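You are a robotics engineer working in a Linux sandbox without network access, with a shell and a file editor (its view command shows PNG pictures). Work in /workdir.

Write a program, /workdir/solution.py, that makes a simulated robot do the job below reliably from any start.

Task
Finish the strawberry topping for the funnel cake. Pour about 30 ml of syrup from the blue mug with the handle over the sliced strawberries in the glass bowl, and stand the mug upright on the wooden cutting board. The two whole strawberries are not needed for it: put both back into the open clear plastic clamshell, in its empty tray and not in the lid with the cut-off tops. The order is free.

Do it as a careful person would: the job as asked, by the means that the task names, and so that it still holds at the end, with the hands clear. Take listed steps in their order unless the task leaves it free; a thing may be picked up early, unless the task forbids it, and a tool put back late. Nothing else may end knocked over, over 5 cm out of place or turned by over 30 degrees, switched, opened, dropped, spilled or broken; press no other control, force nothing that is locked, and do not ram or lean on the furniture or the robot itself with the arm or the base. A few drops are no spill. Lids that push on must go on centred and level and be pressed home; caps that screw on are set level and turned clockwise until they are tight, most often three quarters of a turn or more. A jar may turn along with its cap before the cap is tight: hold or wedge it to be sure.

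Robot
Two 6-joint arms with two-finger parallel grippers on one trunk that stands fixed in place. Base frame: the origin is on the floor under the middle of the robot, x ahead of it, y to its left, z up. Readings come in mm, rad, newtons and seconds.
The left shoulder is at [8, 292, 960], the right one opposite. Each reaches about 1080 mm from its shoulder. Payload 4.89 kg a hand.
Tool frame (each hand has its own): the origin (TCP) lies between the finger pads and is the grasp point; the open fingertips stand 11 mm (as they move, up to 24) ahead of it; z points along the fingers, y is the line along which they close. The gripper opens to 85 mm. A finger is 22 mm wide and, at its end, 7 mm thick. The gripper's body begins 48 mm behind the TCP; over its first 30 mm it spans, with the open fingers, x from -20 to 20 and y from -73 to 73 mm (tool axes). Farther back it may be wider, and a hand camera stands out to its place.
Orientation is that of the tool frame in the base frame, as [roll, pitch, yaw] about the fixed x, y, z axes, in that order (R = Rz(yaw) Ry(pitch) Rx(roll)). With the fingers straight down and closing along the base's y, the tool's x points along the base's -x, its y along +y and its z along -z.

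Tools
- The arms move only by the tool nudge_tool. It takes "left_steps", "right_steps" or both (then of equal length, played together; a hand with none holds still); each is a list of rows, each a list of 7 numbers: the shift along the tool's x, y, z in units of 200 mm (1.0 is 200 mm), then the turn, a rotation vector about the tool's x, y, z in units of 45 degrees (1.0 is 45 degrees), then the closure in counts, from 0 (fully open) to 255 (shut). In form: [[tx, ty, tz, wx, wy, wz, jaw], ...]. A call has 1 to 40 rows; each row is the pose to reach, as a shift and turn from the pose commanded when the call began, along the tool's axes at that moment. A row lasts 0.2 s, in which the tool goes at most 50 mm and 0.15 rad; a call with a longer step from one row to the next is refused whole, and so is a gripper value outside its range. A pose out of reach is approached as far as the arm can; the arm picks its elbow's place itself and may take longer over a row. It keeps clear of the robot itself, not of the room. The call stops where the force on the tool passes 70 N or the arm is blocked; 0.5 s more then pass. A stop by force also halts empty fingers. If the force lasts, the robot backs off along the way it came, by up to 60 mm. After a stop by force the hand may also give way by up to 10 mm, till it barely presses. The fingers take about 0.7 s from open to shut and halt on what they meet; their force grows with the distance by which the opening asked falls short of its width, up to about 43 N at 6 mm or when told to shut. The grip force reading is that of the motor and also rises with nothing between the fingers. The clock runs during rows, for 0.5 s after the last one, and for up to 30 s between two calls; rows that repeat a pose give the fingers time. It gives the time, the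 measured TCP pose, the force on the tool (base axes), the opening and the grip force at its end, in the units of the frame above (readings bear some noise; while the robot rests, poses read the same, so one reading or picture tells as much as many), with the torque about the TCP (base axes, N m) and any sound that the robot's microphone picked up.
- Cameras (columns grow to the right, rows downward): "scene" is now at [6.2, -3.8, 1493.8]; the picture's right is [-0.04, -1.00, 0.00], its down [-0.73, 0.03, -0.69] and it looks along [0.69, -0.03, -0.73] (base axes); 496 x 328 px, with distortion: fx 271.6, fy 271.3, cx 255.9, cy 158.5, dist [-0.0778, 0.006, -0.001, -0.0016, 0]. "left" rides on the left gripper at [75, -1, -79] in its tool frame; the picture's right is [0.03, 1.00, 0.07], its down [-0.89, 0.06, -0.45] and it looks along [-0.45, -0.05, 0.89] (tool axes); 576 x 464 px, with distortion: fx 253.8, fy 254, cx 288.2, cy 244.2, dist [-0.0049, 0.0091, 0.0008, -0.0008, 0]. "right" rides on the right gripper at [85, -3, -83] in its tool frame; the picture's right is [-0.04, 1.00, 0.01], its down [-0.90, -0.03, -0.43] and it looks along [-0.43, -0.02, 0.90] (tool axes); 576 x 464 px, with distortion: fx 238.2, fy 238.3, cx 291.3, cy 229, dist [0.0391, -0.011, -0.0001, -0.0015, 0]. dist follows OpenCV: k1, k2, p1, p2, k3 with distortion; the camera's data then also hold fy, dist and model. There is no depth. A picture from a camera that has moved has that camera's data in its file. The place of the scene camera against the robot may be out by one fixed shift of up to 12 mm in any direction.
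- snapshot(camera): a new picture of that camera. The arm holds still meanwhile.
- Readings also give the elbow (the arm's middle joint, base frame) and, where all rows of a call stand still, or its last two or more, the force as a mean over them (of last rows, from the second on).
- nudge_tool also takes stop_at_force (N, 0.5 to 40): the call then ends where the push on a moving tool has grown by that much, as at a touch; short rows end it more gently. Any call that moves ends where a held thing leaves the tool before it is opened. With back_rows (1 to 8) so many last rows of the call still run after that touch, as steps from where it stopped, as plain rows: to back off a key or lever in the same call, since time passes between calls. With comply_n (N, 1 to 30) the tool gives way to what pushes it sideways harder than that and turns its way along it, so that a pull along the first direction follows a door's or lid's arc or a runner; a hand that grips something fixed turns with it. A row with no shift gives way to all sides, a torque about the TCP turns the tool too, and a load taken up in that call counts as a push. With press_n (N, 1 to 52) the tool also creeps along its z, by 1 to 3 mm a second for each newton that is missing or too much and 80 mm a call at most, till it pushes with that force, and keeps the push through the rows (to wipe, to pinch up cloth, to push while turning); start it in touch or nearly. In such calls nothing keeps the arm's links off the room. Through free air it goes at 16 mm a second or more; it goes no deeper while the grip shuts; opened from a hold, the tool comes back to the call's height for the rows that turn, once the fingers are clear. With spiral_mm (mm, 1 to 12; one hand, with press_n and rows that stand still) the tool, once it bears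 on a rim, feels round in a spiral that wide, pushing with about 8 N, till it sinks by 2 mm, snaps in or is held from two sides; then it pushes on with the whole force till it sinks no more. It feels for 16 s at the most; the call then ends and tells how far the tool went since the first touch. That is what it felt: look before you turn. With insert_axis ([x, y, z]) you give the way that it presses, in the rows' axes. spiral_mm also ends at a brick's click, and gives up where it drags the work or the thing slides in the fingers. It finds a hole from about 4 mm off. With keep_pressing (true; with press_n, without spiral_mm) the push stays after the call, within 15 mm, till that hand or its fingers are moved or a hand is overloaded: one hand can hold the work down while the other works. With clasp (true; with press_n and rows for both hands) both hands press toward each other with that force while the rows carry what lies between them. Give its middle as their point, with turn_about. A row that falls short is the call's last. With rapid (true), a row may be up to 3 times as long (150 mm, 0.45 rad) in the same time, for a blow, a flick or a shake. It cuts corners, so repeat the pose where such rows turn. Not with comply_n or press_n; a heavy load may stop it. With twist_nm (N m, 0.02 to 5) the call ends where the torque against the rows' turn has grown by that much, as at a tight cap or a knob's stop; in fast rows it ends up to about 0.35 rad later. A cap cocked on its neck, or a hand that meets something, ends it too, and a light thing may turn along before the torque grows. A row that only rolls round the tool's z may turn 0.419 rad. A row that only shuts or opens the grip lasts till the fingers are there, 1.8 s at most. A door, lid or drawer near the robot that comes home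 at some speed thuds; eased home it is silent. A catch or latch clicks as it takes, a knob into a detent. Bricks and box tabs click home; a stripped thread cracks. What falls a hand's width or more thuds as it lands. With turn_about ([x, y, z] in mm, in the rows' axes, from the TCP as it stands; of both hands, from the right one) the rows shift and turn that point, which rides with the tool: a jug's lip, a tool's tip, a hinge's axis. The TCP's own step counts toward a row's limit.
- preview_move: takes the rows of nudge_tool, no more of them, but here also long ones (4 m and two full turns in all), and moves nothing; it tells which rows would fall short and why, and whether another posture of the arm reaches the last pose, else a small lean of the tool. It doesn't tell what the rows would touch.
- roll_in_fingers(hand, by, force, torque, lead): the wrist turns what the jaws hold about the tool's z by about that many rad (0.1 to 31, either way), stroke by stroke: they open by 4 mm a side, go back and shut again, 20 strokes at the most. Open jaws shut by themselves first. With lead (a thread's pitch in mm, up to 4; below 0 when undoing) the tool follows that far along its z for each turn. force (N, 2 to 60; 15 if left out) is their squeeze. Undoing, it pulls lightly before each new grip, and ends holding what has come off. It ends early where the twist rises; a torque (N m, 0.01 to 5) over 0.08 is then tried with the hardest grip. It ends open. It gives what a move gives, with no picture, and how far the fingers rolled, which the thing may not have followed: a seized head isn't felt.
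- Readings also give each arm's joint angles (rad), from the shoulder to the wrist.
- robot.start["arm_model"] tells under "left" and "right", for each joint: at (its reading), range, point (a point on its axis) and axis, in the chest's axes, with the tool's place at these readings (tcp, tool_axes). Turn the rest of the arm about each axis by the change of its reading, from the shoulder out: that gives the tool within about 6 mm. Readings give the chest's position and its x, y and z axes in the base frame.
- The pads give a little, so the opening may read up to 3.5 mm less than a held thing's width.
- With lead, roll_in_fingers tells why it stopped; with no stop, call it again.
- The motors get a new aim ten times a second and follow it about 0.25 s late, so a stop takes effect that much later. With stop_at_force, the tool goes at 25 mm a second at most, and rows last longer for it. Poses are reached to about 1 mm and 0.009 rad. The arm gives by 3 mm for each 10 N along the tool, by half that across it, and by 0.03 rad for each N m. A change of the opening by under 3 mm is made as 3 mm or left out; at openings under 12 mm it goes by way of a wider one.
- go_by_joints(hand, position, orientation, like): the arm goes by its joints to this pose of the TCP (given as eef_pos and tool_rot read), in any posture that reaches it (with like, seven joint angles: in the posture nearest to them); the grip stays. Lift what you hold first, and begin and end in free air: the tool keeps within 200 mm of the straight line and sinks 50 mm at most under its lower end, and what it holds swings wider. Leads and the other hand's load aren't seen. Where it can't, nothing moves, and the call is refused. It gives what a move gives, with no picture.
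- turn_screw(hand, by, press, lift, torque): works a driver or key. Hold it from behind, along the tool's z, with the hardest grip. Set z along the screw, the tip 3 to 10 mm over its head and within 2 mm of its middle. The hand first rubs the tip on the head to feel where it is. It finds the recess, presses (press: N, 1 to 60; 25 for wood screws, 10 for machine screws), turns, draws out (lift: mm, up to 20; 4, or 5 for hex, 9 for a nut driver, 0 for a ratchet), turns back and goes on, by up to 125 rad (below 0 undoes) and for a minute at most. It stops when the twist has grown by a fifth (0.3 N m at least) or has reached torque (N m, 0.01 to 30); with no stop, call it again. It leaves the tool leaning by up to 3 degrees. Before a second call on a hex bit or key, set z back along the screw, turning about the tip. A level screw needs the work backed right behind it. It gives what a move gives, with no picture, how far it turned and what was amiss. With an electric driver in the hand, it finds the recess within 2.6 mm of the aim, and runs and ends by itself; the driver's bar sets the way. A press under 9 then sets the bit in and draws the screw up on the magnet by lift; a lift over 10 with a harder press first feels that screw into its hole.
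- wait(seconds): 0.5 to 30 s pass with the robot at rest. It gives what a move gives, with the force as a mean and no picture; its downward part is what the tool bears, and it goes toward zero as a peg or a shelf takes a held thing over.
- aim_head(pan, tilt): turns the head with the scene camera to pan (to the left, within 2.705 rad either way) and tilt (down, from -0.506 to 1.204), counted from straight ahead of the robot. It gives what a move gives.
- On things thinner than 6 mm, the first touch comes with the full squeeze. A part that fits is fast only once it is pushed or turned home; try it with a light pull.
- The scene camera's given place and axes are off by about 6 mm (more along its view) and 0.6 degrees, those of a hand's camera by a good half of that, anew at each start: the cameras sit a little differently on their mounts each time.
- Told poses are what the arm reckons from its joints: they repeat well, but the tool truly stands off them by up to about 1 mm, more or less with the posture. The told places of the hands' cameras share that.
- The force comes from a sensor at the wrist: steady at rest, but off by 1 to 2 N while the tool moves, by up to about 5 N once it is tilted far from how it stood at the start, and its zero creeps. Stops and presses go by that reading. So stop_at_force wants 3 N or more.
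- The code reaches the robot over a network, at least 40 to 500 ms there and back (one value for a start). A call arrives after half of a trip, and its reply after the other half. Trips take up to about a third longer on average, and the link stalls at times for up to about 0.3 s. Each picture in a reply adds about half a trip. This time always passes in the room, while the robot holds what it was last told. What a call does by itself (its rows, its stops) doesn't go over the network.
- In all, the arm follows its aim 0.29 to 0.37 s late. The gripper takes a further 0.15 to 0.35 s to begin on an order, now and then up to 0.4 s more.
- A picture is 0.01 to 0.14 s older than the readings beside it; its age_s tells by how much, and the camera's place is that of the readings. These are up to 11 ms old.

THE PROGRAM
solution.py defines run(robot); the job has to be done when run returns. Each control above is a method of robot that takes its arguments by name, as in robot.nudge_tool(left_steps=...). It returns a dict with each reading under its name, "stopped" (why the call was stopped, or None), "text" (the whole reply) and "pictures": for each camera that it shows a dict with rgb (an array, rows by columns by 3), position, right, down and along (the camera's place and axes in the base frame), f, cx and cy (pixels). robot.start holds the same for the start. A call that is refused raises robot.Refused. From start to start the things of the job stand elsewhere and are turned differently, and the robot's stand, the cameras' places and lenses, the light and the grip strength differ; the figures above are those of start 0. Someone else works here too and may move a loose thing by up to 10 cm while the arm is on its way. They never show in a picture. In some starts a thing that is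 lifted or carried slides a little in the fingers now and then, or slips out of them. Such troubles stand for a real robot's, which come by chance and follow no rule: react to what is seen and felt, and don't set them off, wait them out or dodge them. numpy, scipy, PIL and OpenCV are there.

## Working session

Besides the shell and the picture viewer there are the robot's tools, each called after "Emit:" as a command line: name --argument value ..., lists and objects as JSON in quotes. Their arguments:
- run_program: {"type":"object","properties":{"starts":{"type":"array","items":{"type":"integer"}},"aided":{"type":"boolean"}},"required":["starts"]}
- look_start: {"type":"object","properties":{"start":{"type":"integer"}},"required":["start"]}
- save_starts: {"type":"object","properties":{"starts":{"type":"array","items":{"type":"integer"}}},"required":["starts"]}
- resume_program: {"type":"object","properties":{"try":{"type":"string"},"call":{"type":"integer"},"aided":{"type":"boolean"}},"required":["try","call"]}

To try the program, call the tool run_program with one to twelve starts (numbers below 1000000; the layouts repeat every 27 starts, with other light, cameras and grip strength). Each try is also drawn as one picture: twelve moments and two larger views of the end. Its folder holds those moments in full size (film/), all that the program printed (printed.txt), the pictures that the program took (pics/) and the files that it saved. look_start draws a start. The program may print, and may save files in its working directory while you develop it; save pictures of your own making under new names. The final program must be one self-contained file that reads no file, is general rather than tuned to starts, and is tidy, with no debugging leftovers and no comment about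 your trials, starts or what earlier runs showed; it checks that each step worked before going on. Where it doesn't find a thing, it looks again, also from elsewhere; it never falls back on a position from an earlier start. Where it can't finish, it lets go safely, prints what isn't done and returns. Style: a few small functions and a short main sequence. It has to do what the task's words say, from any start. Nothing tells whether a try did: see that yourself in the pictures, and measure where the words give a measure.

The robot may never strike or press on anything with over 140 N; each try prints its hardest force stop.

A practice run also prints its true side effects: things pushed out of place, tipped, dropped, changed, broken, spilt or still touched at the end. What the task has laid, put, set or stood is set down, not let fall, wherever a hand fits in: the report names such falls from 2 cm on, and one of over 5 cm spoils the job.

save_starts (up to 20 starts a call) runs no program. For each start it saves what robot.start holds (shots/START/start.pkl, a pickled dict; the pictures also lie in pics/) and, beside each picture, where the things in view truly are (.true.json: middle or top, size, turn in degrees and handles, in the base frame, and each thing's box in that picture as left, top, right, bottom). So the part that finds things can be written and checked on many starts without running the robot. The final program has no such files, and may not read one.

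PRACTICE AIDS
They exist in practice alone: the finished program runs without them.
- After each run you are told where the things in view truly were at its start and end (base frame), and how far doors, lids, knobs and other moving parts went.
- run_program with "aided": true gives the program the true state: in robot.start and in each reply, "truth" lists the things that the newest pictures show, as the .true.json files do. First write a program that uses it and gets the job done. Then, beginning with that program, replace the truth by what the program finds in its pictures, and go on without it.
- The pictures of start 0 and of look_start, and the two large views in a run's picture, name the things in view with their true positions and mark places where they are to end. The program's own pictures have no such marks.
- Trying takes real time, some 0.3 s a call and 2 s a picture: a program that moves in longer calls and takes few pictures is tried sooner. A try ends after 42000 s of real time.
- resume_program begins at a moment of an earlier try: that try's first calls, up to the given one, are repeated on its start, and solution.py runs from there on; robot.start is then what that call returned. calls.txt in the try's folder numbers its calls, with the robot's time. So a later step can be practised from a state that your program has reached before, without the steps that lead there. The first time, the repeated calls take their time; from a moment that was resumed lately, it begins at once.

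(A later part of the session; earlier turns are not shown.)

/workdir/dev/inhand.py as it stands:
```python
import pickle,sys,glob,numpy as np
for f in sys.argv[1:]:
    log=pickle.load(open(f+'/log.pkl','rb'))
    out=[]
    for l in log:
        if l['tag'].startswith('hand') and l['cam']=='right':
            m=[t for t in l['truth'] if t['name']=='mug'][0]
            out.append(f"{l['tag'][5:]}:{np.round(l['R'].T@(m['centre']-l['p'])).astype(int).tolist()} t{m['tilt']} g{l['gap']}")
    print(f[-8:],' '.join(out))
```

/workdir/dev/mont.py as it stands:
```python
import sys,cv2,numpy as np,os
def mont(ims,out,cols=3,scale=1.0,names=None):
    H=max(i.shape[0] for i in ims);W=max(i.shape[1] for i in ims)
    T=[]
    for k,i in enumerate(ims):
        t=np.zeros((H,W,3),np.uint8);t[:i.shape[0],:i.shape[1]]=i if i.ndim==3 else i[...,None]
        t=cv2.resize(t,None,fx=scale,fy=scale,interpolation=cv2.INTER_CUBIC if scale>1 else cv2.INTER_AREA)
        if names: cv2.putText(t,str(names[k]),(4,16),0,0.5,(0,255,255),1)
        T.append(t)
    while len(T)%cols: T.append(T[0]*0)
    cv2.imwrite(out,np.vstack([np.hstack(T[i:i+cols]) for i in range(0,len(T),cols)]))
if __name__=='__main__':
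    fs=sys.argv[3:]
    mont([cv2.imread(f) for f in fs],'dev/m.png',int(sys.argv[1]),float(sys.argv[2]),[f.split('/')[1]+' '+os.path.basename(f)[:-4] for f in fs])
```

Emit:
run_program --starts '[30,33,34,35,36,37,38,39,40,41,42,43]' --aided true

```text
start 30: the program ran to its end; ended at 128 s after 63 calls; force stops 0; side effects: none; picture: runs/010_start30/film.png
truly, at the start (base frame, mm): mug middle [446.0, -458.0, 950.0], turned -139.0 degrees; glass bowl middle [772.0, -117.0, 946.0], turned -95.0 degrees; cutting board top [683.0, -138.0, 920.0], turned -95.0 degrees; strawberry middle [494.0, 22.0, 915.0], turned -95.0 degrees; strawberry clamshell middle [1097.0, 326.0, 921.0], turned -50.0 degrees; strawberry middle [574.0, 364.0, 923.0], turned 0.0 degrees
truly, at the end (base frame, mm): mug middle [686.0, -221.0, 968.0], turned 43.0 degrees; glass bowl middle [772.0, -117.0, 946.0], turned -95.0 degrees; cutting board top [683.0, -138.0, 920.0], turned -95.0 degrees; strawberry middle [494.0, 22.0, 915.0], turned -95.0 degrees; strawberry clamshell middle [1097.0, 326.0, 921.0], turned -50.0 degrees; strawberry middle [574.0, 364.0, 923.0], turned 0.0 degrees; strawberry top middle [1160.0, 258.0, 913.0], turned -59.0 degrees; strawberry top middle [1167.0, 227.0, 909.0], turned -3.0 degrees; strawberry top middle [1151.0, 205.0, 910.0], turned -59.0 degrees; clamshell lid middle [1179.0, 229.0, 916.0], turned to 180.0 degrees (shut 0.0, open 180.0); strawberry top middle [1208.0, 295.0, 913.0], turned -70.0 degrees; strawberry top middle [1199.0, 257.0, 913.0], turned -65.0 degrees; strawberry top middle [1193.0, 218.0, 913.0], turned -80.0 degrees; strawberry top middle [1175.0, 190.0, 909.0], turned -53.0 degrees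; strawberry top middle [1225.0, 239.0, 924.0], turned -85.0 degrees; strawberry top middle [1246.0, 253.0, 915.0], turned -67.0 degrees
truly, parts that move: top cutlery unit drawer slides from 0 (shut) to 475 (open) mm: 0 at the start, 0 to 0 on the way, 0 at the end; second cutlery unit drawer slides from 0 (shut) to 475 (open) mm: 0 at the start, 0 to 0 on the way, 0 at the end; clamshell lid turns from 0 (shut) to 180 (open) degrees: 180 at the start, 180 to 180 on the way, 180 at the end; scraps tub lid turns from 0 (shut) to 108 (open) degrees: -0 at the start, -0 to -0 on the way, -0 at the end

start 33: the program ran to its end; ended at 127 s after 63 calls; force stops 0; side effects: spilled 7 ml or g; something was spilt; picture: runs/010_start33/film.png
truly, at the start (base frame, mm): mug middle [495.0, -182.0, 951.0], turned -175.0 degrees; glass bowl middle [868.0, -136.0, 947.0], turned -86.0 degrees; cutting board top [783.0, -171.0, 922.0], turned -86.0 degrees; strawberry middle [572.0, -40.0, 917.0], turned -86.0 degrees; strawberry clamshell middle [854.0, 290.0, 922.0], turned -101.0 degrees; strawberry middle [671.0, 219.0, 925.0], turned -112.0 degrees; strawberry slice middle [836.0, -178.0, 968.0], turned -118.0 degrees; strawberry slice middle [827.0, -136.0, 962.0], turned 4.0 degrees; strawberry slice middle [836.0, -119.0, 960.0], turned 161.0 degrees; strawberry slice middle [859.0, -171.0, 962.0], turned 14.0 degrees
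truly, at the end (base frame, mm): mug middle [785.0, -243.0, 969.0], turned 37.0 degrees; glass bowl middle [868.0, -136.0, 947.0], turned -86.0 degrees; cutting board top [783.0, -171.0, 922.0], turned -86.0 degrees; strawberry middle [572.0, -40.0, 917.0], turned -86.0 degrees; strawberry clamshell middle [854.0, 290.0, 922.0], turned -101.0 degrees; strawberry middle [671.0, 219.0, 925.0], turned -112.0 degrees; strawberry top middle [841.0, 199.0, 915.0], turned -110.0 degrees; strawberry top middle [794.0, 172.0, 911.0], turned -110.0 degrees; strawberry top middle [821.0, 174.0, 910.0], turned -54.0 degrees; clamshell lid middle [831.0, 166.0, 917.0], turned to 180.0 degrees (shut 0.0, open 180.0); strawberry top middle [865.0, 168.0, 914.0], turned -116.0 degrees; strawberry top middle [798.0, 145.0, 911.0], turned -104.0 degrees; strawberry top middle [831.0, 148.0, 915.0], turned -131.0 degrees; strawberry top middle [900.0, 185.0, 914.0], turned -121.0 degrees; strawberry top middle [867.0, 137.0, 925.0], turned -136.0 degrees; strawberry top middle [891.0, 129.0, 916.0], turned -118.0 degrees
truly, parts that move: clamshell lid turns from 0 (shut) to 180 (open) degrees: 180 at the start, 180 to 180 on the way, 180 at the end

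start 34: the program ran to its end; ended at 127 s after 64 calls; force stops 0; side effects: none; picture: runs/010_start34/film.png
truly, at the start (base frame, mm): mug middle [559.0, -354.0, 940.0], turned -88.0 degrees; glass bowl middle [868.0, -82.0, 936.0], turned -89.0 degrees; cutting board top [782.0, -114.0, 911.0], turned -89.0 degrees; strawberry middle [577.0, 26.0, 905.0], turned -89.0 degrees; strawberry clamshell middle [683.0, 317.0, 911.0], turned 91.0 degrees; strawberry middle [715.0, 204.0, 914.0], turned -155.0 degrees
truly, at the end (base frame, mm): mug middle [784.0, -186.0, 958.0], turned 43.0 degrees; glass bowl middle [868.0, -83.0, 936.0], turned -89.0 degrees; cutting board top [782.0, -114.0, 911.0], turned -89.0 degrees; strawberry middle [577.0, 26.0, 905.0], turned -89.0 degrees; strawberry clamshell middle [683.0, 317.0, 911.0], turned 91.0 degrees; strawberry middle [715.0, 204.0, 914.0], turned -155.0 degrees; strawberry top middle [617.0, 411.0, 903.0], turned 71.0 degrees; strawberry top middle [677.0, 410.0, 904.0], turned 82.0 degrees; strawberry top middle [647.0, 435.0, 904.0], turned 76.0 degrees; strawberry top middle [639.0, 466.0, 915.0], turned 55.0 degrees; clamshell lid middle [680.0, 445.0, 907.0], turned to 178.9 degrees (shut 0.0, open 180.0); strawberry top middle [691.0, 439.0, 900.0], turned 138.0 degrees; strawberry top middle [614.0, 471.0, 903.0], turned 70.0 degrees; strawberry top middle [677.0, 462.0, 905.0], turned 62.0 degrees; strawberry top middle [718.0, 446.0, 901.0], turned 82.0 degrees; strawberry top middle [709.0, 472.0, 901.0], turned 89.0 degrees
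truly, parts that move: top utensil unit drawer slides from 0 (shut) to 475 (open) mm: 0 at the start, 0 to 0 on the way, 0 at the end; clamshell lid turns from 0 (shut) to 180 (open) degrees: 178.9 at the start, 178.9 to 178.9 on the way, 178.9 at the end

start 35: the program ran to its end; ended at 141 s after 61 calls; force stops 0; side effects: none; picture: runs/010_start35/film.png
truly, at the start (base frame, mm): mug middle [605.0, -447.0, 952.0], turned -27.0 degrees; glass bowl middle [868.0, -143.0, 948.0], turned -93.0 degrees; cutting board top [780.0, -168.0, 922.0], turned -93.0 degrees; strawberry middle [586.0, -13.0, 917.0], turned -93.0 degrees; strawberry clamshell middle [945.0, 225.0, 923.0], turned 10.0 degrees; strawberry middle [723.0, 133.0, 925.0], turned -145.0 degrees; strawberry slice middle [832.0, -181.0, 968.0], turned -124.0 degrees
truly, at the end (base frame, mm): mug middle [787.0, -257.0, 970.0], turned 15.0 degrees; glass bowl middle [868.0, -143.0, 948.0], turned -93.0 degrees; cutting board top [780.0, -168.0, 922.0], turned -93.0 degrees; strawberry middle [586.0, -13.0, 917.0], turned -93.0 degrees; strawberry clamshell middle [945.0, 225.0, 923.0], turned 10.0 degrees; strawberry middle [723.0, 133.0, 925.0], turned -145.0 degrees; strawberry top middle [1036.0, 245.0, 915.0], turned 1.0 degrees; strawberry top middle [1027.0, 304.0, 915.0], turned -10.0 degrees; strawberry top middle [1055.0, 278.0, 915.0], turned -5.0 degrees; strawberry top middle [1066.0, 235.0, 911.0], turned 57.0 degrees; clamshell lid middle [1070.0, 247.0, 918.0], turned to 180.0 degrees (shut 0.0, open 180.0); strawberry top middle [1077.0, 210.0, 912.0], turned 1.0 degrees; strawberry top middle [1084.0, 291.0, 926.0], turned -25.0 degrees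; strawberry top middle [1087.0, 253.0, 915.0], turned -20.0 degrees; strawberry top middle [1083.0, 316.0, 917.0], turned -7.0 degrees; strawberry top middle [1101.0, 223.0, 911.0], turned 7.0 degrees
truly, parts that move: top utensil unit drawer slides from 0 (shut) to 475 (open) mm: 0 at the start, 0 to 0 on the way, 0 at the end; second utensil unit drawer slides from 0 (shut) to 475 (open) mm: 0 at the start, 0 to 0 on the way, 0 at the end; clamshell lid turns from 0 (shut) to 180 (open) degrees: 180 at the start, 180 to 180 on the way, 180 at the end; top cutlery unit drawer slides from 0 (shut) to 475 (open) mm: 0 at the start, 0 to 0 on the way, 0 at the end; scraps tub lid turns from 0 (shut) to 108 (open) degrees: -0 at the start, -0 to -0 on the way, -0 at the end

start 36: the program ran to its end; ended at 124 s after 63 calls; force stops 0; side effects: none; picture: runs/010_start36/film.png
truly, at the start (base frame, mm): mug middle [474.0, -553.0, 952.0], turned -149.0 degrees; glass bowl middle [810.0, -204.0, 948.0], turned -92.0 degrees; cutting board top [722.0, -231.0, 922.0], turned -92.0 degrees; strawberry middle [525.0, -80.0, 917.0], turned -92.0 degrees; strawberry clamshell middle [988.0, 136.0, 923.0], turned 122.0 degrees; strawberry middle [691.0, 84.0, 925.0], turned 73.0 degrees; strawberry slice middle [774.0, -243.0, 968.0], turned -123.0 degrees; strawberry slice middle [797.0, -238.0, 963.0], turned 9.0 degrees; strawberry slice middle [780.0, -184.0, 960.0], turned 155.0 degrees; strawberry slice middle [818.0, -237.0, 960.0], turned -34.0 degrees; strawberry slice middle [806.0, -199.0, 964.0], turned -84.0 degrees; strawberry slice middle [825.0, -214.0, 964.0], turned 125.0 degrees; strawberry slice middle [835.0,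 -232.0, 958.0], turned -49.0 degrees; strawberry slice middle [837.0, -208.0, 975.0], turned -158.0 degrees; strawberry slice middle [810.0, -176.0, 961.0], turned 108.0 degrees; teaspoon middle [709.0, -635.0, 911.0], turned -41.0 degrees
truly, at the end (base frame, mm): mug middle [725.0, -313.0, 970.0], turned 36.0 degrees; glass bowl middle [810.0, -204.0, 948.0], turned -92.0 degrees; cutting board top [722.0, -231.0, 922.0], turned -92.0 degrees; strawberry middle [525.0, -80.0, 917.0], turned -92.0 degrees; strawberry clamshell middle [988.0, 136.0, 923.0], turned 122.0 degrees; strawberry middle [691.0, 84.0, 925.0], turned 73.0 degrees; strawberry top middle [884.0, 183.0, 915.0], turned 102.0 degrees; strawberry top middle [936.0, 213.0, 915.0], turned 113.0 degrees; strawberry top middle [898.0, 219.0, 915.0], turned 106.0 degrees; clamshell lid middle [922.0, 244.0, 918.0], turned to 180.0 degrees (shut 0.0, open 180.0); strawberry top middle [875.0, 241.0, 926.0], turned 87.0 degrees; strawberry top middle [934.0, 244.0, 911.0], turned 168.0 degrees; strawberry top middle [910.0, 257.0, 915.0], turned 91.0 degrees; strawberry top middle [852.0, 231.0, 917.0], turned 105.0 degrees; strawberry top middle [954.0, 264.0, 912.0], turned 113.0 degrees; strawberry top middle [932.0, 281.0, 911.0], turned 119.0 degrees
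truly, parts that move: second utensil unit drawer slides from 0 (shut) to 475 (open) mm: 0 at the start, 0 to 0 on the way, 0 at the end; clamshell lid turns from 0 (shut) to 180 (open) degrees: 180 at the start, 180 to 180 on the way, 180 at the end; top cutlery unit drawer slides from 0 (shut) to 475 (open) mm: 0 at the start, 0 to 0 on the way, 0 at the end

start 37: the program ran to its end; ended at 147 s after 65 calls; force stops 0; side effects: none; picture: runs/010_start37/film.png
truly, at the start (base frame, mm): mug middle [626.0, -268.0, 956.0], turned -54.0 degrees; glass bowl middle [909.0, -23.0, 952.0], turned -85.0 degrees; cutting board top [824.0, -60.0, 927.0], turned -85.0 degrees; strawberry middle [611.0, 67.0, 921.0], turned -85.0 degrees; strawberry clamshell middle [1095.0, 403.0, 927.0], turned -116.0 degrees; strawberry middle [514.0, 328.0, 929.0], turned 106.0 degrees
truly, at the end (base frame, mm): mug middle [822.0, -127.0, 974.0], turned 52.0 degrees; glass bowl middle [909.0, -23.0, 952.0], turned -85.0 degrees; cutting board top [824.0, -60.0, 927.0], turned -85.0 degrees; strawberry middle [611.0, 67.0, 921.0], turned -85.0 degrees; strawberry clamshell middle [1095.0, 403.0, 927.0], turned -116.0 degrees; strawberry middle [514.0, 328.0, 929.0], turned 106.0 degrees; strawberry top middle [1058.0, 318.0, 919.0], turned -125.0 degrees; strawberry top middle [1006.0, 305.0, 916.0], turned -125.0 degrees; strawberry top middle [1033.0, 299.0, 915.0], turned -69.0 degrees; clamshell lid middle [1040.0, 289.0, 922.0], turned to 180.0 degrees (shut 0.0, open 180.0); strawberry top middle [1073.0, 283.0, 919.0], turned -131.0 degrees; strawberry top middle [1003.0, 277.0, 915.0], turned -119.0 degrees; strawberry top middle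 [1035.0, 272.0, 920.0], turned -146.0 degrees; strawberry top middle [1112.0, 290.0, 919.0], turned -136.0 degrees; strawberry top middle [1067.0, 251.0, 930.0], turned -151.0 degrees; strawberry top middle [1088.0, 237.0, 921.0], turned -133.0 degrees
truly, parts that move: clamshell lid turns from 0 (shut) to 180 (open) degrees: 180 at the start, 180 to 180 on the way, 180 at the end; top cutlery unit drawer slides from 0 (shut) to 475 (open) mm: 0 at the start, 0 to 0 on the way, 0 at the end

start 38: the program ran to its end; ended at 116 s after 62 calls; force stops 0; side effects: none; picture: runs/010_start38/film.png
truly, at the start (base frame, mm): mug middle [565.0, -312.0, 940.0], turned 159.0 degrees; glass bowl middle [853.0, -122.0, 936.0], turned -89.0 degrees; cutting board top [766.0, -152.0, 910.0], turned -89.0 degrees; strawberry middle [563.0, -10.0, 905.0], turned -89.0 degrees; strawberry clamshell middle [751.0, 335.0, 911.0], turned -68.0 degrees; strawberry middle [505.0, 20.0, 913.0], turned -25.0 degrees; strawberry top middle [763.0, 202.0, 900.0], turned -77.0 degrees; strawberry top middle [789.0, 250.0, 903.0], turned -77.0 degrees; strawberry top middle [786.0, 218.0, 899.0], turned -21.0 degrees; strawberry top middle [782.0, 182.0, 899.0], turned -71.0 degrees; clamshell lid middle [798.0, 217.0, 906.0], turned to 180.0 degrees (shut 0.0, open 180.0); strawberry top middle [808.0, 202.0, 903.0], turned -98.0 degrees; strawberry top middle [825.0, 237.0, 903.0], turned -83.0 degrees; strawberry top middle [845.0, 212.0, 914.0], turned -103.0 degrees; strawberry top middle [846.0, 271.0, 903.0], turned -88.0 degrees
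truly, at the end (base frame, mm): mug middle [768.0, -229.0, 958.0], turned 40.0 degrees; glass bowl middle [853.0, -122.0, 936.0], turned -89.0 degrees; cutting board top [766.0, -152.0, 910.0], turned -89.0 degrees; strawberry middle [563.0, -10.0, 905.0], turned -89.0 degrees; strawberry clamshell middle [751.0, 335.0, 911.0], turned -68.0 degrees; strawberry middle [505.0, 20.0, 913.0], turned -25.0 degrees; strawberry top middle [789.0, 250.0, 903.0], turned -77.0 degrees; strawberry top middle [786.0, 218.0, 899.0], turned -21.0 degrees; strawberry top middle [763.0, 202.0, 900.0], turned -77.0 degrees; clamshell lid middle [798.0, 217.0, 906.0], turned to 180.0 degrees (shut 0.0, open 180.0); strawberry top middle [825.0, 237.0, 903.0], turned -83.0 degrees; strawberry top middle [846.0, 271.0, 903.0], turned -88.0 degrees; strawberry top middle [808.0, 202.0, 903.0], turned -98.0 degrees; strawberry top middle [782.0, 182.0, 899.0], turned -71.0 degrees; strawberry top middle [845.0, 212.0, 914.0], turned -103.0 degrees; strawberry top middle [869.0, 218.0, 905.0], turned -85.0 degrees
truly, parts that move: clamshell lid turns from 0 (shut) to 180 (open) degrees: 180 at the start, 180 to 180 on the way, 180 at the end

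start 39: the program ran to its end; ended at 140 s after 62 calls; force stops 0; side effects: none; picture: runs/010_start39/film.png
truly, at the start (base frame, mm): mug middle [504.0, -223.0, 949.0], turned -9.0 degrees; glass bowl middle [875.0, -170.0, 944.0], turned -93.0 degrees; cutting board top [786.0, -195.0, 919.0], turned -93.0 degrees; strawberry middle [592.0, -41.0, 914.0], turned -93.0 degrees; strawberry clamshell middle [1064.0, 170.0, 920.0], turned -42.0 degrees; strawberry middle [440.0, -30.0, 922.0], turned -94.0 degrees; strawberry slice middle [838.0, -209.0, 965.0], turned -124.0 degrees; strawberry slice middle [834.0, -165.0, 959.0], turned -3.0 degrees; strawberry slice middle [845.0, -150.0, 957.0], turned 154.0 degrees; strawberry slice middle [862.0, -203.0, 960.0], turned 8.0 degrees; strawberry slice middle [859.0, -170.0, 955.0], turned -4.0 degrees; strawberry slice middle [872.0, -166.0, 961.0], turned -85.0 degrees; strawberry slice middle [860.0, -136.0, 951.0], turned -50.0 degrees
truly, at the end (base frame, mm): mug middle [795.0, -286.0, 967.0], turned 3.0 degrees; glass bowl middle [875.0, -170.0, 944.0], turned -93.0 degrees; cutting board top [786.0, -195.0, 919.0], turned -93.0 degrees; strawberry middle [592.0, -41.0, 914.0], turned -93.0 degrees; strawberry clamshell middle [1064.0, 170.0, 920.0], turned -42.0 degrees; strawberry middle [440.0, -30.0, 922.0], turned -94.0 degrees; strawberry top middle [1136.0, 110.0, 912.0], turned -51.0 degrees; strawberry top middle [1147.0, 81.0, 908.0], turned 5.0 degrees; strawberry top middle [1178.0, 154.0, 911.0], turned -62.0 degrees; clamshell lid middle [1158.0, 85.0, 914.0], turned to 180.0 degrees (shut 0.0, open 180.0); strawberry top middle [1133.0, 56.0, 909.0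], turned -51.0 degrees; strawberry top middle [1174.0, 115.0, 911.0], turned -58.0 degrees; strawberry top middle [1174.0, 75.0, 912.0], turned -72.0 degrees; strawberry top middle [1159.0, 46.0, 908.0], turned -45.0 degrees; strawberry top middle [1202.0, 101.0, 922.0], turned -77.0 degrees; strawberry top middle [1221.0, 117.0, 914.0], turned -59.0 degrees
truly, parts that move: top cutlery unit drawer slides from 0 (shut) to 475 (open) mm: 0 at the start, 0 to 0 on the way, 0 at the end; clamshell lid turns from 0 (shut) to 180 (open) degrees: 180 at the start, 180 to 180 on the way, 180 at the end

start 40: the program ran to its end; ended at 127 s after 63 calls; force stops 0; side effects: none; picture: runs/010_start40/film.png
truly, at the start (base frame, mm): mug middle [574.0, -522.0, 954.0], turned -138.0 degrees; glass bowl middle [840.0, -111.0, 949.0], turned -84.0 degrees; cutting board top [756.0, -149.0, 924.0], turned -84.0 degrees; strawberry middle [541.0, -26.0, 919.0], turned -84.0 degrees; strawberry clamshell middle [894.0, 346.0, 925.0], turned 25.0 degrees; strawberry middle [485.0, 242.0, 927.0], turned -176.0 degrees; strawberry slice middle [810.0, -155.0, 970.0], turned -116.0 degrees; strawberry slice middle [799.0, -113.0, 964.0], turned 6.0 degrees; strawberry slice middle [832.0, -146.0, 964.0], turned 16.0 degrees; strawberry slice middle [808.0, -96.0, 962.0], turned 163.0 degrees
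truly, at the end (base frame, mm): mug middle [756.0, -215.0, 972.0], turned 42.0 degrees; glass bowl middle [840.0, -111.0, 949.0], turned -84.0 degrees; cutting board top [756.0, -149.0, 924.0], turned -84.0 degrees; strawberry middle [541.0, -26.0, 919.0], turned -84.0 degrees; strawberry clamshell middle [894.0, 346.0, 925.0], turned 25.0 degrees; strawberry middle [485.0, 242.0, 927.0], turned -176.0 degrees; strawberry top middle [976.0, 389.0, 917.0], turned 16.0 degrees; strawberry top middle [953.0, 445.0, 916.0], turned 5.0 degrees; strawberry top middle [987.0, 426.0, 916.0], turned 10.0 degrees; strawberry top middle [1008.0, 388.0, 913.0], turned 72.0 degrees; clamshell lid middle [1009.0, 400.0, 919.0], turned to 180.0 degrees (shut 0.0, open 180.0); strawberry top middle [1025.0, 366.0, 913.0], turned 16.0 degrees; strawberry top middle [1011.0, 447.0, 927.0], turned -10.0 degrees; strawberry top middle [1023.0, 411.0, 917.0], turned -5.0 degrees; strawberry top middle [1004.0, 471.0, 919.0], turned 8.0 degrees; strawberry top middle [1045.0, 386.0, 913.0], turned 22.0 degrees
truly, parts that move: top utensil unit drawer slides from 0 (shut) to 475 (open) mm: 0 at the start, 0 to 0 on the way, 0 at the end; second utensil unit drawer slides from 0 (shut) to 475 (open) mm: 0 at the start, 0 to 0 on the way, 0 at the end; clamshell lid turns from 0 (shut) to 180 (open) degrees: 180 at the start, 180 to 180 on the way, 180 at the end; top cutlery unit drawer slides from 0 (shut) to 475 (open) mm: 0 at the start, 0 to 0 on the way, 0 at the end; second cutlery unit drawer slides from 0 (shut) to 475 (open) mm: 0 at the start, 0 to 0 on the way, 0 at the end; scraps tub lid turns from 0 (shut) to 108 (open) degrees: -0 at the start, -0 to -0 on the way, -0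 at the end

start 41: the program ran to its end; ended at 126 s after 64 calls; force stops 0; side effects: none; picture: runs/010_start41/film.png
truly, at the start (base frame, mm): mug middle [427.0, -270.0, 950.0], turned 134.0 degrees; glass bowl middle [757.0, -97.0, 946.0], turned -87.0 degrees; cutting board top [672.0, -131.0, 921.0], turned -87.0 degrees; strawberry middle [463.0, 2.0, 915.0], turned -87.0 degrees; strawberry clamshell middle [1011.0, 304.0, 921.0], turned -24.0 degrees; strawberry middle [494.0, 205.0, 924.0], turned 134.0 degrees; strawberry slice middle [725.0, -139.0, 967.0], turned -118.0 degrees; strawberry slice middle [716.0, -97.0, 960.0], turned 3.0 degrees; strawberry slice middle [728.0, -119.0, 959.0], turned 71.0 degrees; strawberry slice middle [748.0, -132.0, 961.0], turned 14.0 degrees; strawberry slice middle [726.0, -80.0, 959.0], turned 160.0 degrees; strawberry slice middle [741.0, -99.0, 957.0], turned 2.0 degrees; strawberry slice middle [754.0, -93.0, 962.0], turned -79.0 degrees; strawberry slice middle [768.0, -129.0, 958.0], turned -29.0 degrees; strawberry slice middle [773.0, -106.0, 962.0], turned 130.0 degrees; strawberry slice middle [756.0, -69.0, 959.0], turned 113.0 degrees
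truly, at the end (base frame, mm): mug middle [672.0, -203.0, 968.0], turned 45.0 degrees; glass bowl middle [757.0, -97.0, 946.0], turned -87.0 degrees; cutting board top [672.0, -131.0, 921.0], turned -87.0 degrees; strawberry middle [463.0, 2.0, 915.0], turned -87.0 degrees; strawberry clamshell middle [1011.0, 304.0, 921.0], turned -24.0 degrees; strawberry middle [494.0, 205.0, 924.0], turned 134.0 degrees; strawberry top middle [1097.0, 270.0, 913.0], turned -33.0 degrees; strawberry top middle [1124.0, 325.0, 913.0], turned -44.0 degrees; strawberry top middle [1117.0, 246.0, 909.0], turned 23.0 degrees; strawberry top middle [1132.0, 287.0, 913.0], turned -39.0 degrees; clamshell lid middle [1127.0, 253.0, 916.0], turned to 180.0 degrees (shut 0.0, open 180.0); strawberry top middle [1112.0, 218.0, 910.0], turned -33.0 degrees; strawberry top middle [1145.0, 249.0, 914.0], turned -54.0 degrees; strawberry top middle [1164.0, 282.0, 924.0], turned -59.0 degrees; strawberry top middle [1140.0, 216.0, 909.0], turned -27.0 degrees; strawberry top middle [1177.0, 303.0, 915.0], turned -41.0 degrees
truly, parts that move: clamshell lid turns from 0 (shut) to 180 (open) degrees: 180 at the start, 180 to 180 on the way, 180 at the end

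start 42: the program ran to its end; ended at 127 s after 62 calls; force stops 0; side effects: spilled 5 ml or g; something was spilt; picture: runs/010_start42/film.png
truly, at the start (base frame, mm): mug middle [464.0, -487.0, 955.0], turned -179.0 degrees; glass bowl middle [820.0, -184.0, 951.0], turned -89.0 degrees; cutting board top [734.0, -214.0, 925.0], turned -89.0 degrees; strawberry middle [530.0, -72.0, 920.0], turned -89.0 degrees; strawberry clamshell middle [828.0, 155.0, 926.0], turned 93.0 degrees; strawberry middle [463.0, 103.0, 928.0], turned 83.0 degrees
truly, at the end (base frame, mm): mug middle [739.0, -295.0, 973.0], turned 28.0 degrees; glass bowl middle [819.0, -183.0, 951.0], turned -89.0 degrees; cutting board top [734.0, -214.0, 925.0], turned -89.0 degrees; strawberry middle [530.0, -72.0, 920.0], turned -89.0 degrees; strawberry clamshell middle [828.0, 155.0, 926.0], turned 93.0 degrees; strawberry middle [463.0, 103.0, 928.0], turned 83.0 degrees; strawberry top middle [758.0, 246.0, 918.0], turned 73.0 degrees; strawberry top middle [819.0, 247.0, 918.0], turned 84.0 degrees; strawberry top middle [788.0, 270.0, 918.0], turned 78.0 degrees; strawberry top middle [778.0, 301.0, 929.0], turned 58.0 degrees; clamshell lid middle [820.0, 282.0, 921.0], turned to 180.0 degrees (shut 0.0, open 180.0); strawberry top middle [832.0, 276.0, 914.0], turned 140.0 degrees; strawberry top middle [753.0, 303.0, 920.0], turned 75.0 degrees; strawberry top middle [816.0, 299.0, 919.0], turned 63.0 degrees; strawberry top middle [858.0, 284.0, 915.0], turned 84.0 degrees; strawberry top middle [847.0, 310.0, 914.0], turned 91.0 degrees
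truly, parts that move: clamshell lid turns from 0 (shut) to 180 (open) degrees: 180 at the start, 180 to 180 on the way, 180 at the end; top cutlery unit drawer slides from 0 (shut) to 475 (open) mm: 0 at the start, 0 to 0 on the way, 0 at the end

start 43: the program ran to its end; ended at 144 s after 66 calls; force stops 0; side effects: spilled 6 ml or g; something was spilt; picture: runs/010_start43/film.png
truly, at the start (base frame, mm): mug middle [637.0, -161.0, 945.0], turned -55.0 degrees; glass bowl middle [898.0, -70.0, 940.0], turned -84.0 degrees; cutting board top [815.0, -108.0, 915.0], turned -84.0 degrees; strawberry middle [599.0, 15.0, 910.0], turned -84.0 degrees; strawberry clamshell middle [979.0, 404.0, 916.0], turned 139.0 degrees; strawberry middle [791.0, 231.0, 918.0], turned -3.0 degrees; strawberry top middle [819.0, 455.0, 908.0], turned 118.0 degrees; strawberry top middle [840.0, 471.0, 920.0], turned 103.0 degrees; strawberry top middle [865.0, 418.0, 908.0], turned 119.0 degrees
truly, at the end (base frame, mm): mug middle [555.0, -308.0, 945.0], turned -113.0 degrees; glass bowl middle [898.0, -70.0, 940.0], turned -84.0 degrees; cutting board top [815.0, -108.0, 915.0], turned -84.0 degrees; strawberry middle [599.0, 15.0, 910.0], turned -84.0 degrees; strawberry clamshell middle [979.0, 404.0, 916.0], turned 139.0 degrees; strawberry middle [791.0, 231.0, 918.0], turned -3.0 degrees; strawberry top middle [865.0, 418.0, 908.0], turned 119.0 degrees; strawberry top middle [906.0, 461.0, 909.0], turned 129.0 degrees; strawberry top middle [868.0, 456.0, 909.0], turned 123.0 degrees; clamshell lid middle [882.0, 487.0, 912.0], turned to 178.9 degrees (shut 0.0, open 180.0); strawberry top middle [840.0, 471.0, 920.0], turned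 103.0 degrees; strawberry top middle [895.0, 491.0, 905.0], turned -174.0 degrees; strawberry top middle [868.0, 496.0, 910.0], turned 109.0 degrees; strawberry top middle [819.0, 455.0, 908.0], turned 118.0 degrees; strawberry top middle [908.0, 514.0, 907.0], turned 132.0 degrees; strawberry top middle [881.0, 529.0, 908.0], turned 147.0 degrees
truly, parts that move: clamshell lid turns from 0 (shut) to 180 (open) degrees: 178.9 at the start, 178.9 to 178.9 on the way, 178.9 at the end; scraps tub lid turns from 0 (shut) to 108 (open) degrees: -0 at the start, -0 to -0 on the way, -0 at the end; top cutlery unit drawer slides from 0 (shut) to 475 (open) mm: 0 at the start, 0 to 0 on the way, 0 at the end
```

```bash
cd /workdir; python3 dev/inhand.py runs/010* | sed 's/, /,/g; s/ placed.*//' ; grep -A7 "grip 255" runs/010_start43/notes.txt | cut -c1-260; grep "grip 255" runs/010*/notes.txt | awk '{printf "%s ",$4}'; python3 - <<'E'
import pickle,sys,glob
sys.path.insert(0,'dev')
from mont import mont
ims=[];n=[]
for s in [33,42,34]:
    for l in pickle.load(open(f'runs/010_start{s}/log.pkl','rb')):
        if l['tag'] in ('hand_48','hand_58','hand_0b'): ims.append(l['pic']['rgb'][200:440,170:410,::-1]);n.append(f'{s}'+l['tag'])
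        if l['tag'] in ('hand_watch58','hand_watch61'): ims.append(l['pic']['rgb'][200:440,170:410,::-1][::-1,::-1]);n.append(f'{s}'+l['tag'])
mont(ims,'dev/m.png',5,1.6,n)
E
```

```text
_start30 g:[4,4,30] t0 g78.8 0:[4,5,30] t0 g78.8 48:[4,5,31] t48 g78.8 58:[4,5,31] t58 g78.8 0b:[4,4,30] t0 g78.8 61:[4,5,31] t61 g78.8 0c:[4,5,31] t0 g78.8
_start33 g:[4,4,30] t0 g78.8 0:[3,5,32] t0 g78.8 48:[2,5,31] t48 g78.8 58:[2,5,32] t59 g78.8 0b:[2,6,32] t1 g78.8 61:[3,5,32] t61 g78.8 0c:[2,5,32] t1 g78.8
_start34 g:[3,5,31] t0 g78.8 0:[4,5,31] t0 g78.8 48:[3,5,31] t48 g78.8 58:[4,5,32] t58 g78.8 0b:[3,4,32] t0 g78.8 61:[3,5,31] t61 g78.8 0c:[3,5,32] t0 g78.8
_start35 g:[1,11,29] t0 g79.2 0:[1,11,29] t0 g79.2 48:[1,11,29] t48 g79.2 58:[2,11,29] t58 g79.2 0b:[1,11,30] t1 g79.2 61:[1,11,29] t61 g79.2 0c:[1,11,29] t0 g79.2
_start36 g:[3,5,31] t0 g78.8 0:[1,5,31] t1 g78.8 48:[2,4,31] t48 g78.8 58:[2,4,31] t58 g78.8 0b:[1,5,31] t1 g78.8 61:[2,4,31] t61 g78.8 0c:[2,4,31] t1 g78.8
_start37 g:[3,3,31] t0 g78.8 0:[3,3,30] t0 g78.8 48:[3,3,31] t48 g78.8 58:[3,3,31] t58 g78.8 0b:[3,3,31] t0 g78.8 61:[4,3,31] t61 g78.8 0c:[3,3,31] t0 g78.8
_start38 g:[3,5,30] t0 g78.8 0:[3,5,30] t0 g78.8 48:[4,5,31] t48 g78.8 58:[3,4,30] t58 g78.8 0b:[4,5,30] t0 g78.8 61:[3,5,30] t61 g78.8 0c:[3,4,31] t0 g78.8
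_start39 g:[0,14,28] t0 g77.8 0:[-1,14,28] t0 g77.8 48:[0,14,28] t48 g77.8 58:[-1,13,28] t58 g77.8 0b:[-1,14,28] t0 g77.8 61:[-1,14,29] t61 g77.8 0c:[0,14,28] t0 g77.8
_start40 g:[4,4,32] t0 g78.8 0:[3,5,32] t0 g78.8 48:[4,4,33] t48 g78.8 58:[4,4,32] t58 g78.8 0b:[3,4,32] t0 g78.8 61:[4,4,32] t61 g78.8 0c:[3,4,32] t1 g78.8
_start41 g:[3,4,31] t0 g78.9 0:[3,4,31] t1 g78.9 48:[3,4,31] t48 g78.9 58:[2,5,31] t59 g78.9 0b:[3,5,31] t1 g78.9 61:[3,5,31] t62 g78.9 0c:[3,5,31] t0 g78.9
_start42 g:[4,4,32] t0 g78.8 0:[3,8,35] t2 g77.5 48:[2,7,36] t49 g77.5 58:[2,7,35] t60 g77.5 0b:[2,8,35] t3 g77.5 61:[2,7,36] t63 g77.5 0c:[2,8,35] t3 g77.5
_start43 g:[3,5,30] t0 g78.8 0:[-361,-213,-122] t0 g0.0 48:[-286,-255,-208] t0 g0.0 58:[-272,-246,-231] t0 g0.0 0b:[-361,-213,-122] t0 g0.0 61:[-269,-242,-238] t0 g0.0 0c:[-362,-213,-122] t0 g0.0
grip 255 78.8 23.9 [2.5, -0.7, -0.3]
right go [ 625. -145. 1068.] err [ 0.6 -0.1  0. ] 0.0 None [0.442, 0.251, 0.0, 1.67, 2.21, 2.121, -2.089] [1.6, -0.2, -4.8] []
right go [ 570. -330. 1068.] err [-0.3  0.9  0.2] 0.006 stopped in row 10 (right hand): the held thing left the tool; the commanded pose is now the measured one [0.162, 0.23, 0.0, 1.543, 1.484, 2.121, -1.058] [0.3, 0.7, -0.9] []
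right go [ 570. -330. 1068.] err [-0.2  0.4 -0.2] 0.005 None [-0.033, 0.41, 0.0, 1.23, 1.037, 1.681, -0.157] [-0.8, 0.4, -0.5] []
right go [ 570. -330. 1068.] err [-0.1 -0.5  0.3] 0.003 None [-0.276, 0.229, 0.0, 1.497, 1.236, 1.183, 0.614] [0.4, 1.1, 0.2] []
right go [ 570. -330. 1068.] err [-0.2 -0.1 -0.1] 0.007 None [-0.374, -0.129, 0.0, 2.035, 2.044, 0.974, 1.806] [1.9, -0.4, 0.1] []
left go [ 878.  190. 1097.] err [ 0.7  0.5 -0.1] 0.003 None [0.002, 0.937, 0.0, 0.353, 1.29, 1.173, -1.569] [0.6, -0.9, -1.2] []
right go [ 931. -113. 1052.] err [-0.5  0.6 -0.8] 0.003 None [0.07, 0.871, 0.0, 0.757, 2.016, 1.091, 2.3] [1.2, 0.2, 1.4] []
24.3 31.7 30.8 34.3 42.5 20.9 26.0 23.6 28.6 38.1 25.8 23.9 
```

View /workdir/dev/m.png

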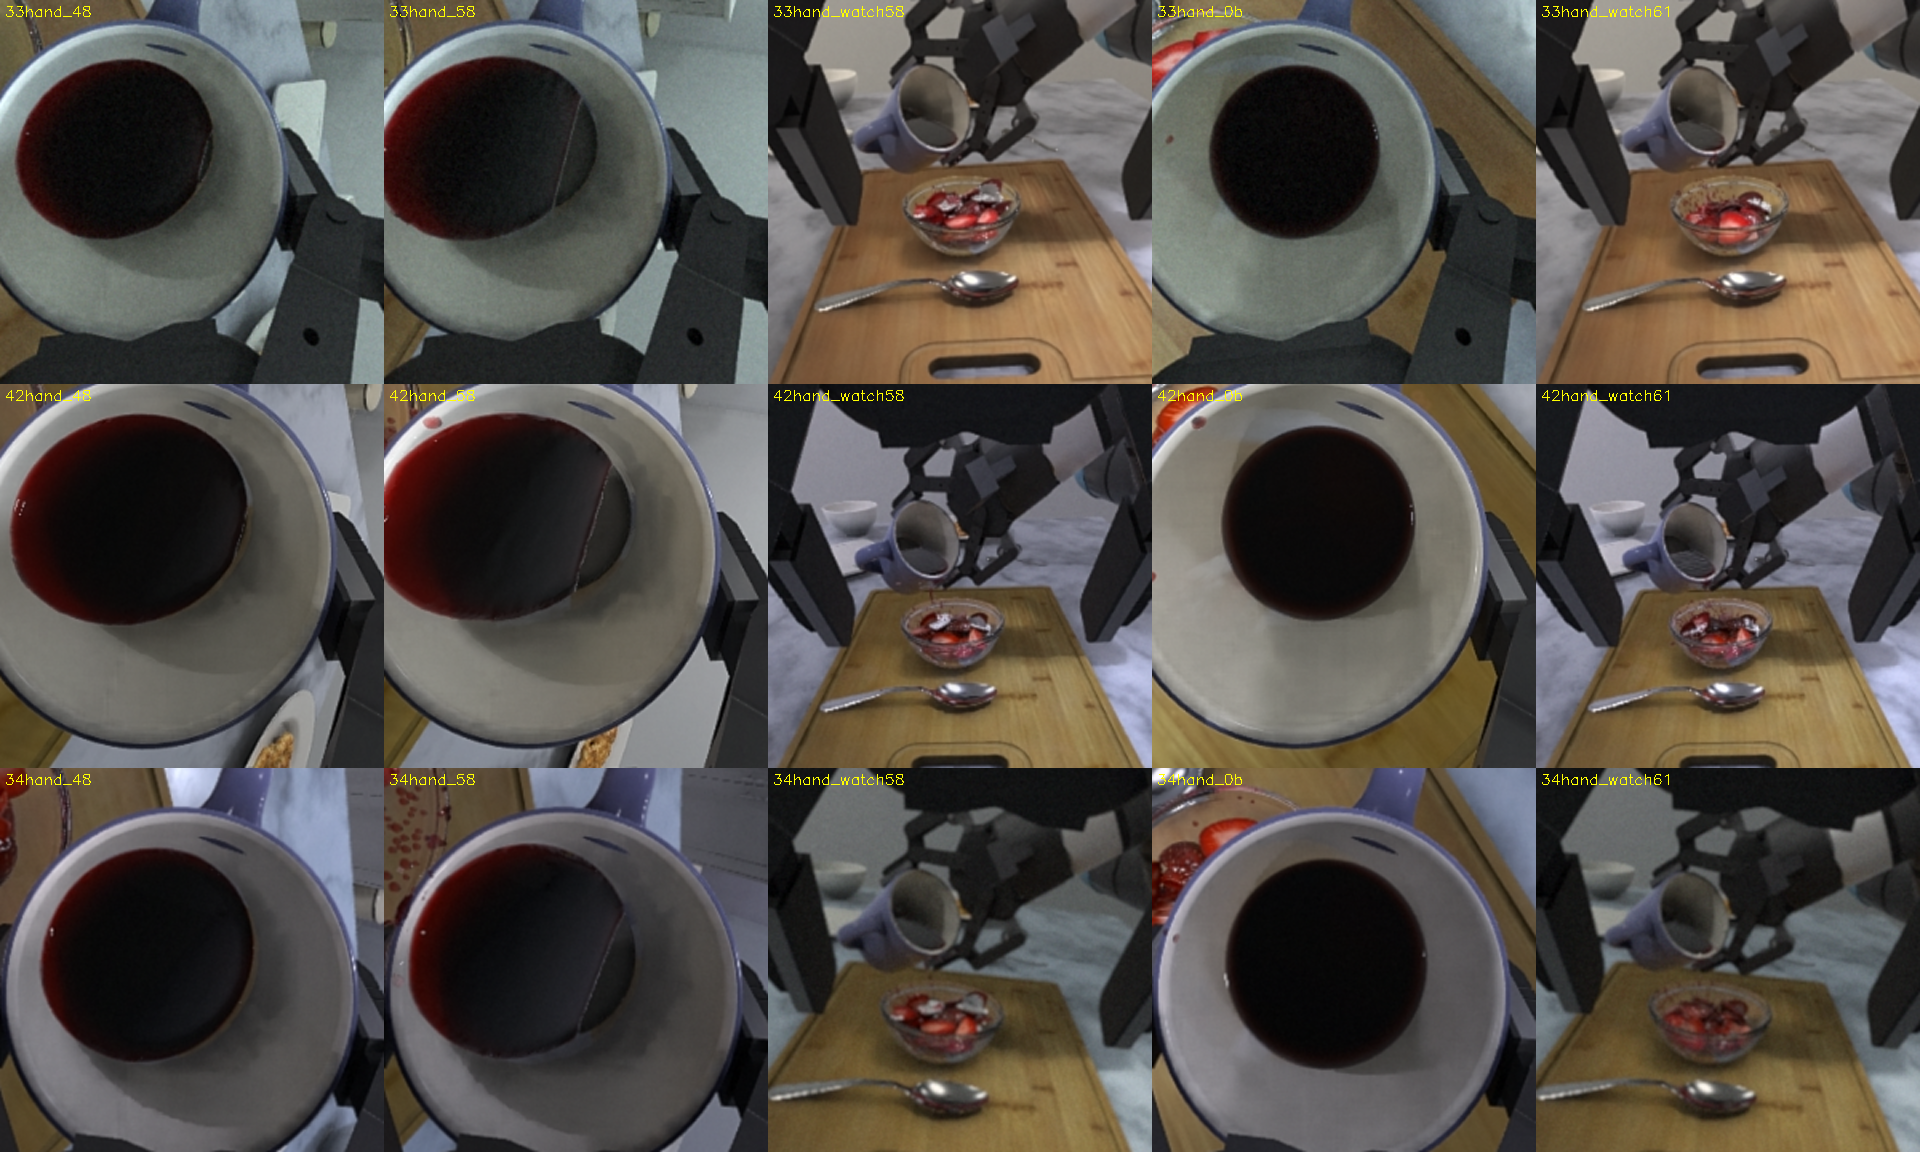

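```bash
cd /workdir; python3 - <<'E'
import pickle,sys,glob,cv2
sys.path.insert(0,'dev')
from mont import mont
ims=[];n=[]
for s in [33,42]:
    for l in pickle.load(open(f'runs/010_start{s}/log.pkl','rb')):
        if l['tag'] in ('hand_watch58','hand_watch61'): ims.append(cv2.resize(l['pic']['rgb'][255:385,225:355,::-1][::-1,::-1],(480,480),interpolation=cv2.INTER_CUBIC));n.append(f'{s}'+l['tag'])
        if l['tag'] in ('hand_61',): ims.append(cv2.resize(l['pic']['rgb'][170:410,40:280,::-1],(480,480),interpolation=cv2.INTER_CUBIC));n.append(f'{s}'+l['tag'])
        if l['tag'] in ('hand_placed',): ims.append(l['pic']['rgb'][:,50:530,::-1]);n.append(f'{s}'+l['tag'])
mont(ims,'dev/m.png',4,1.0,n)
E
```

```text
(no output)
```

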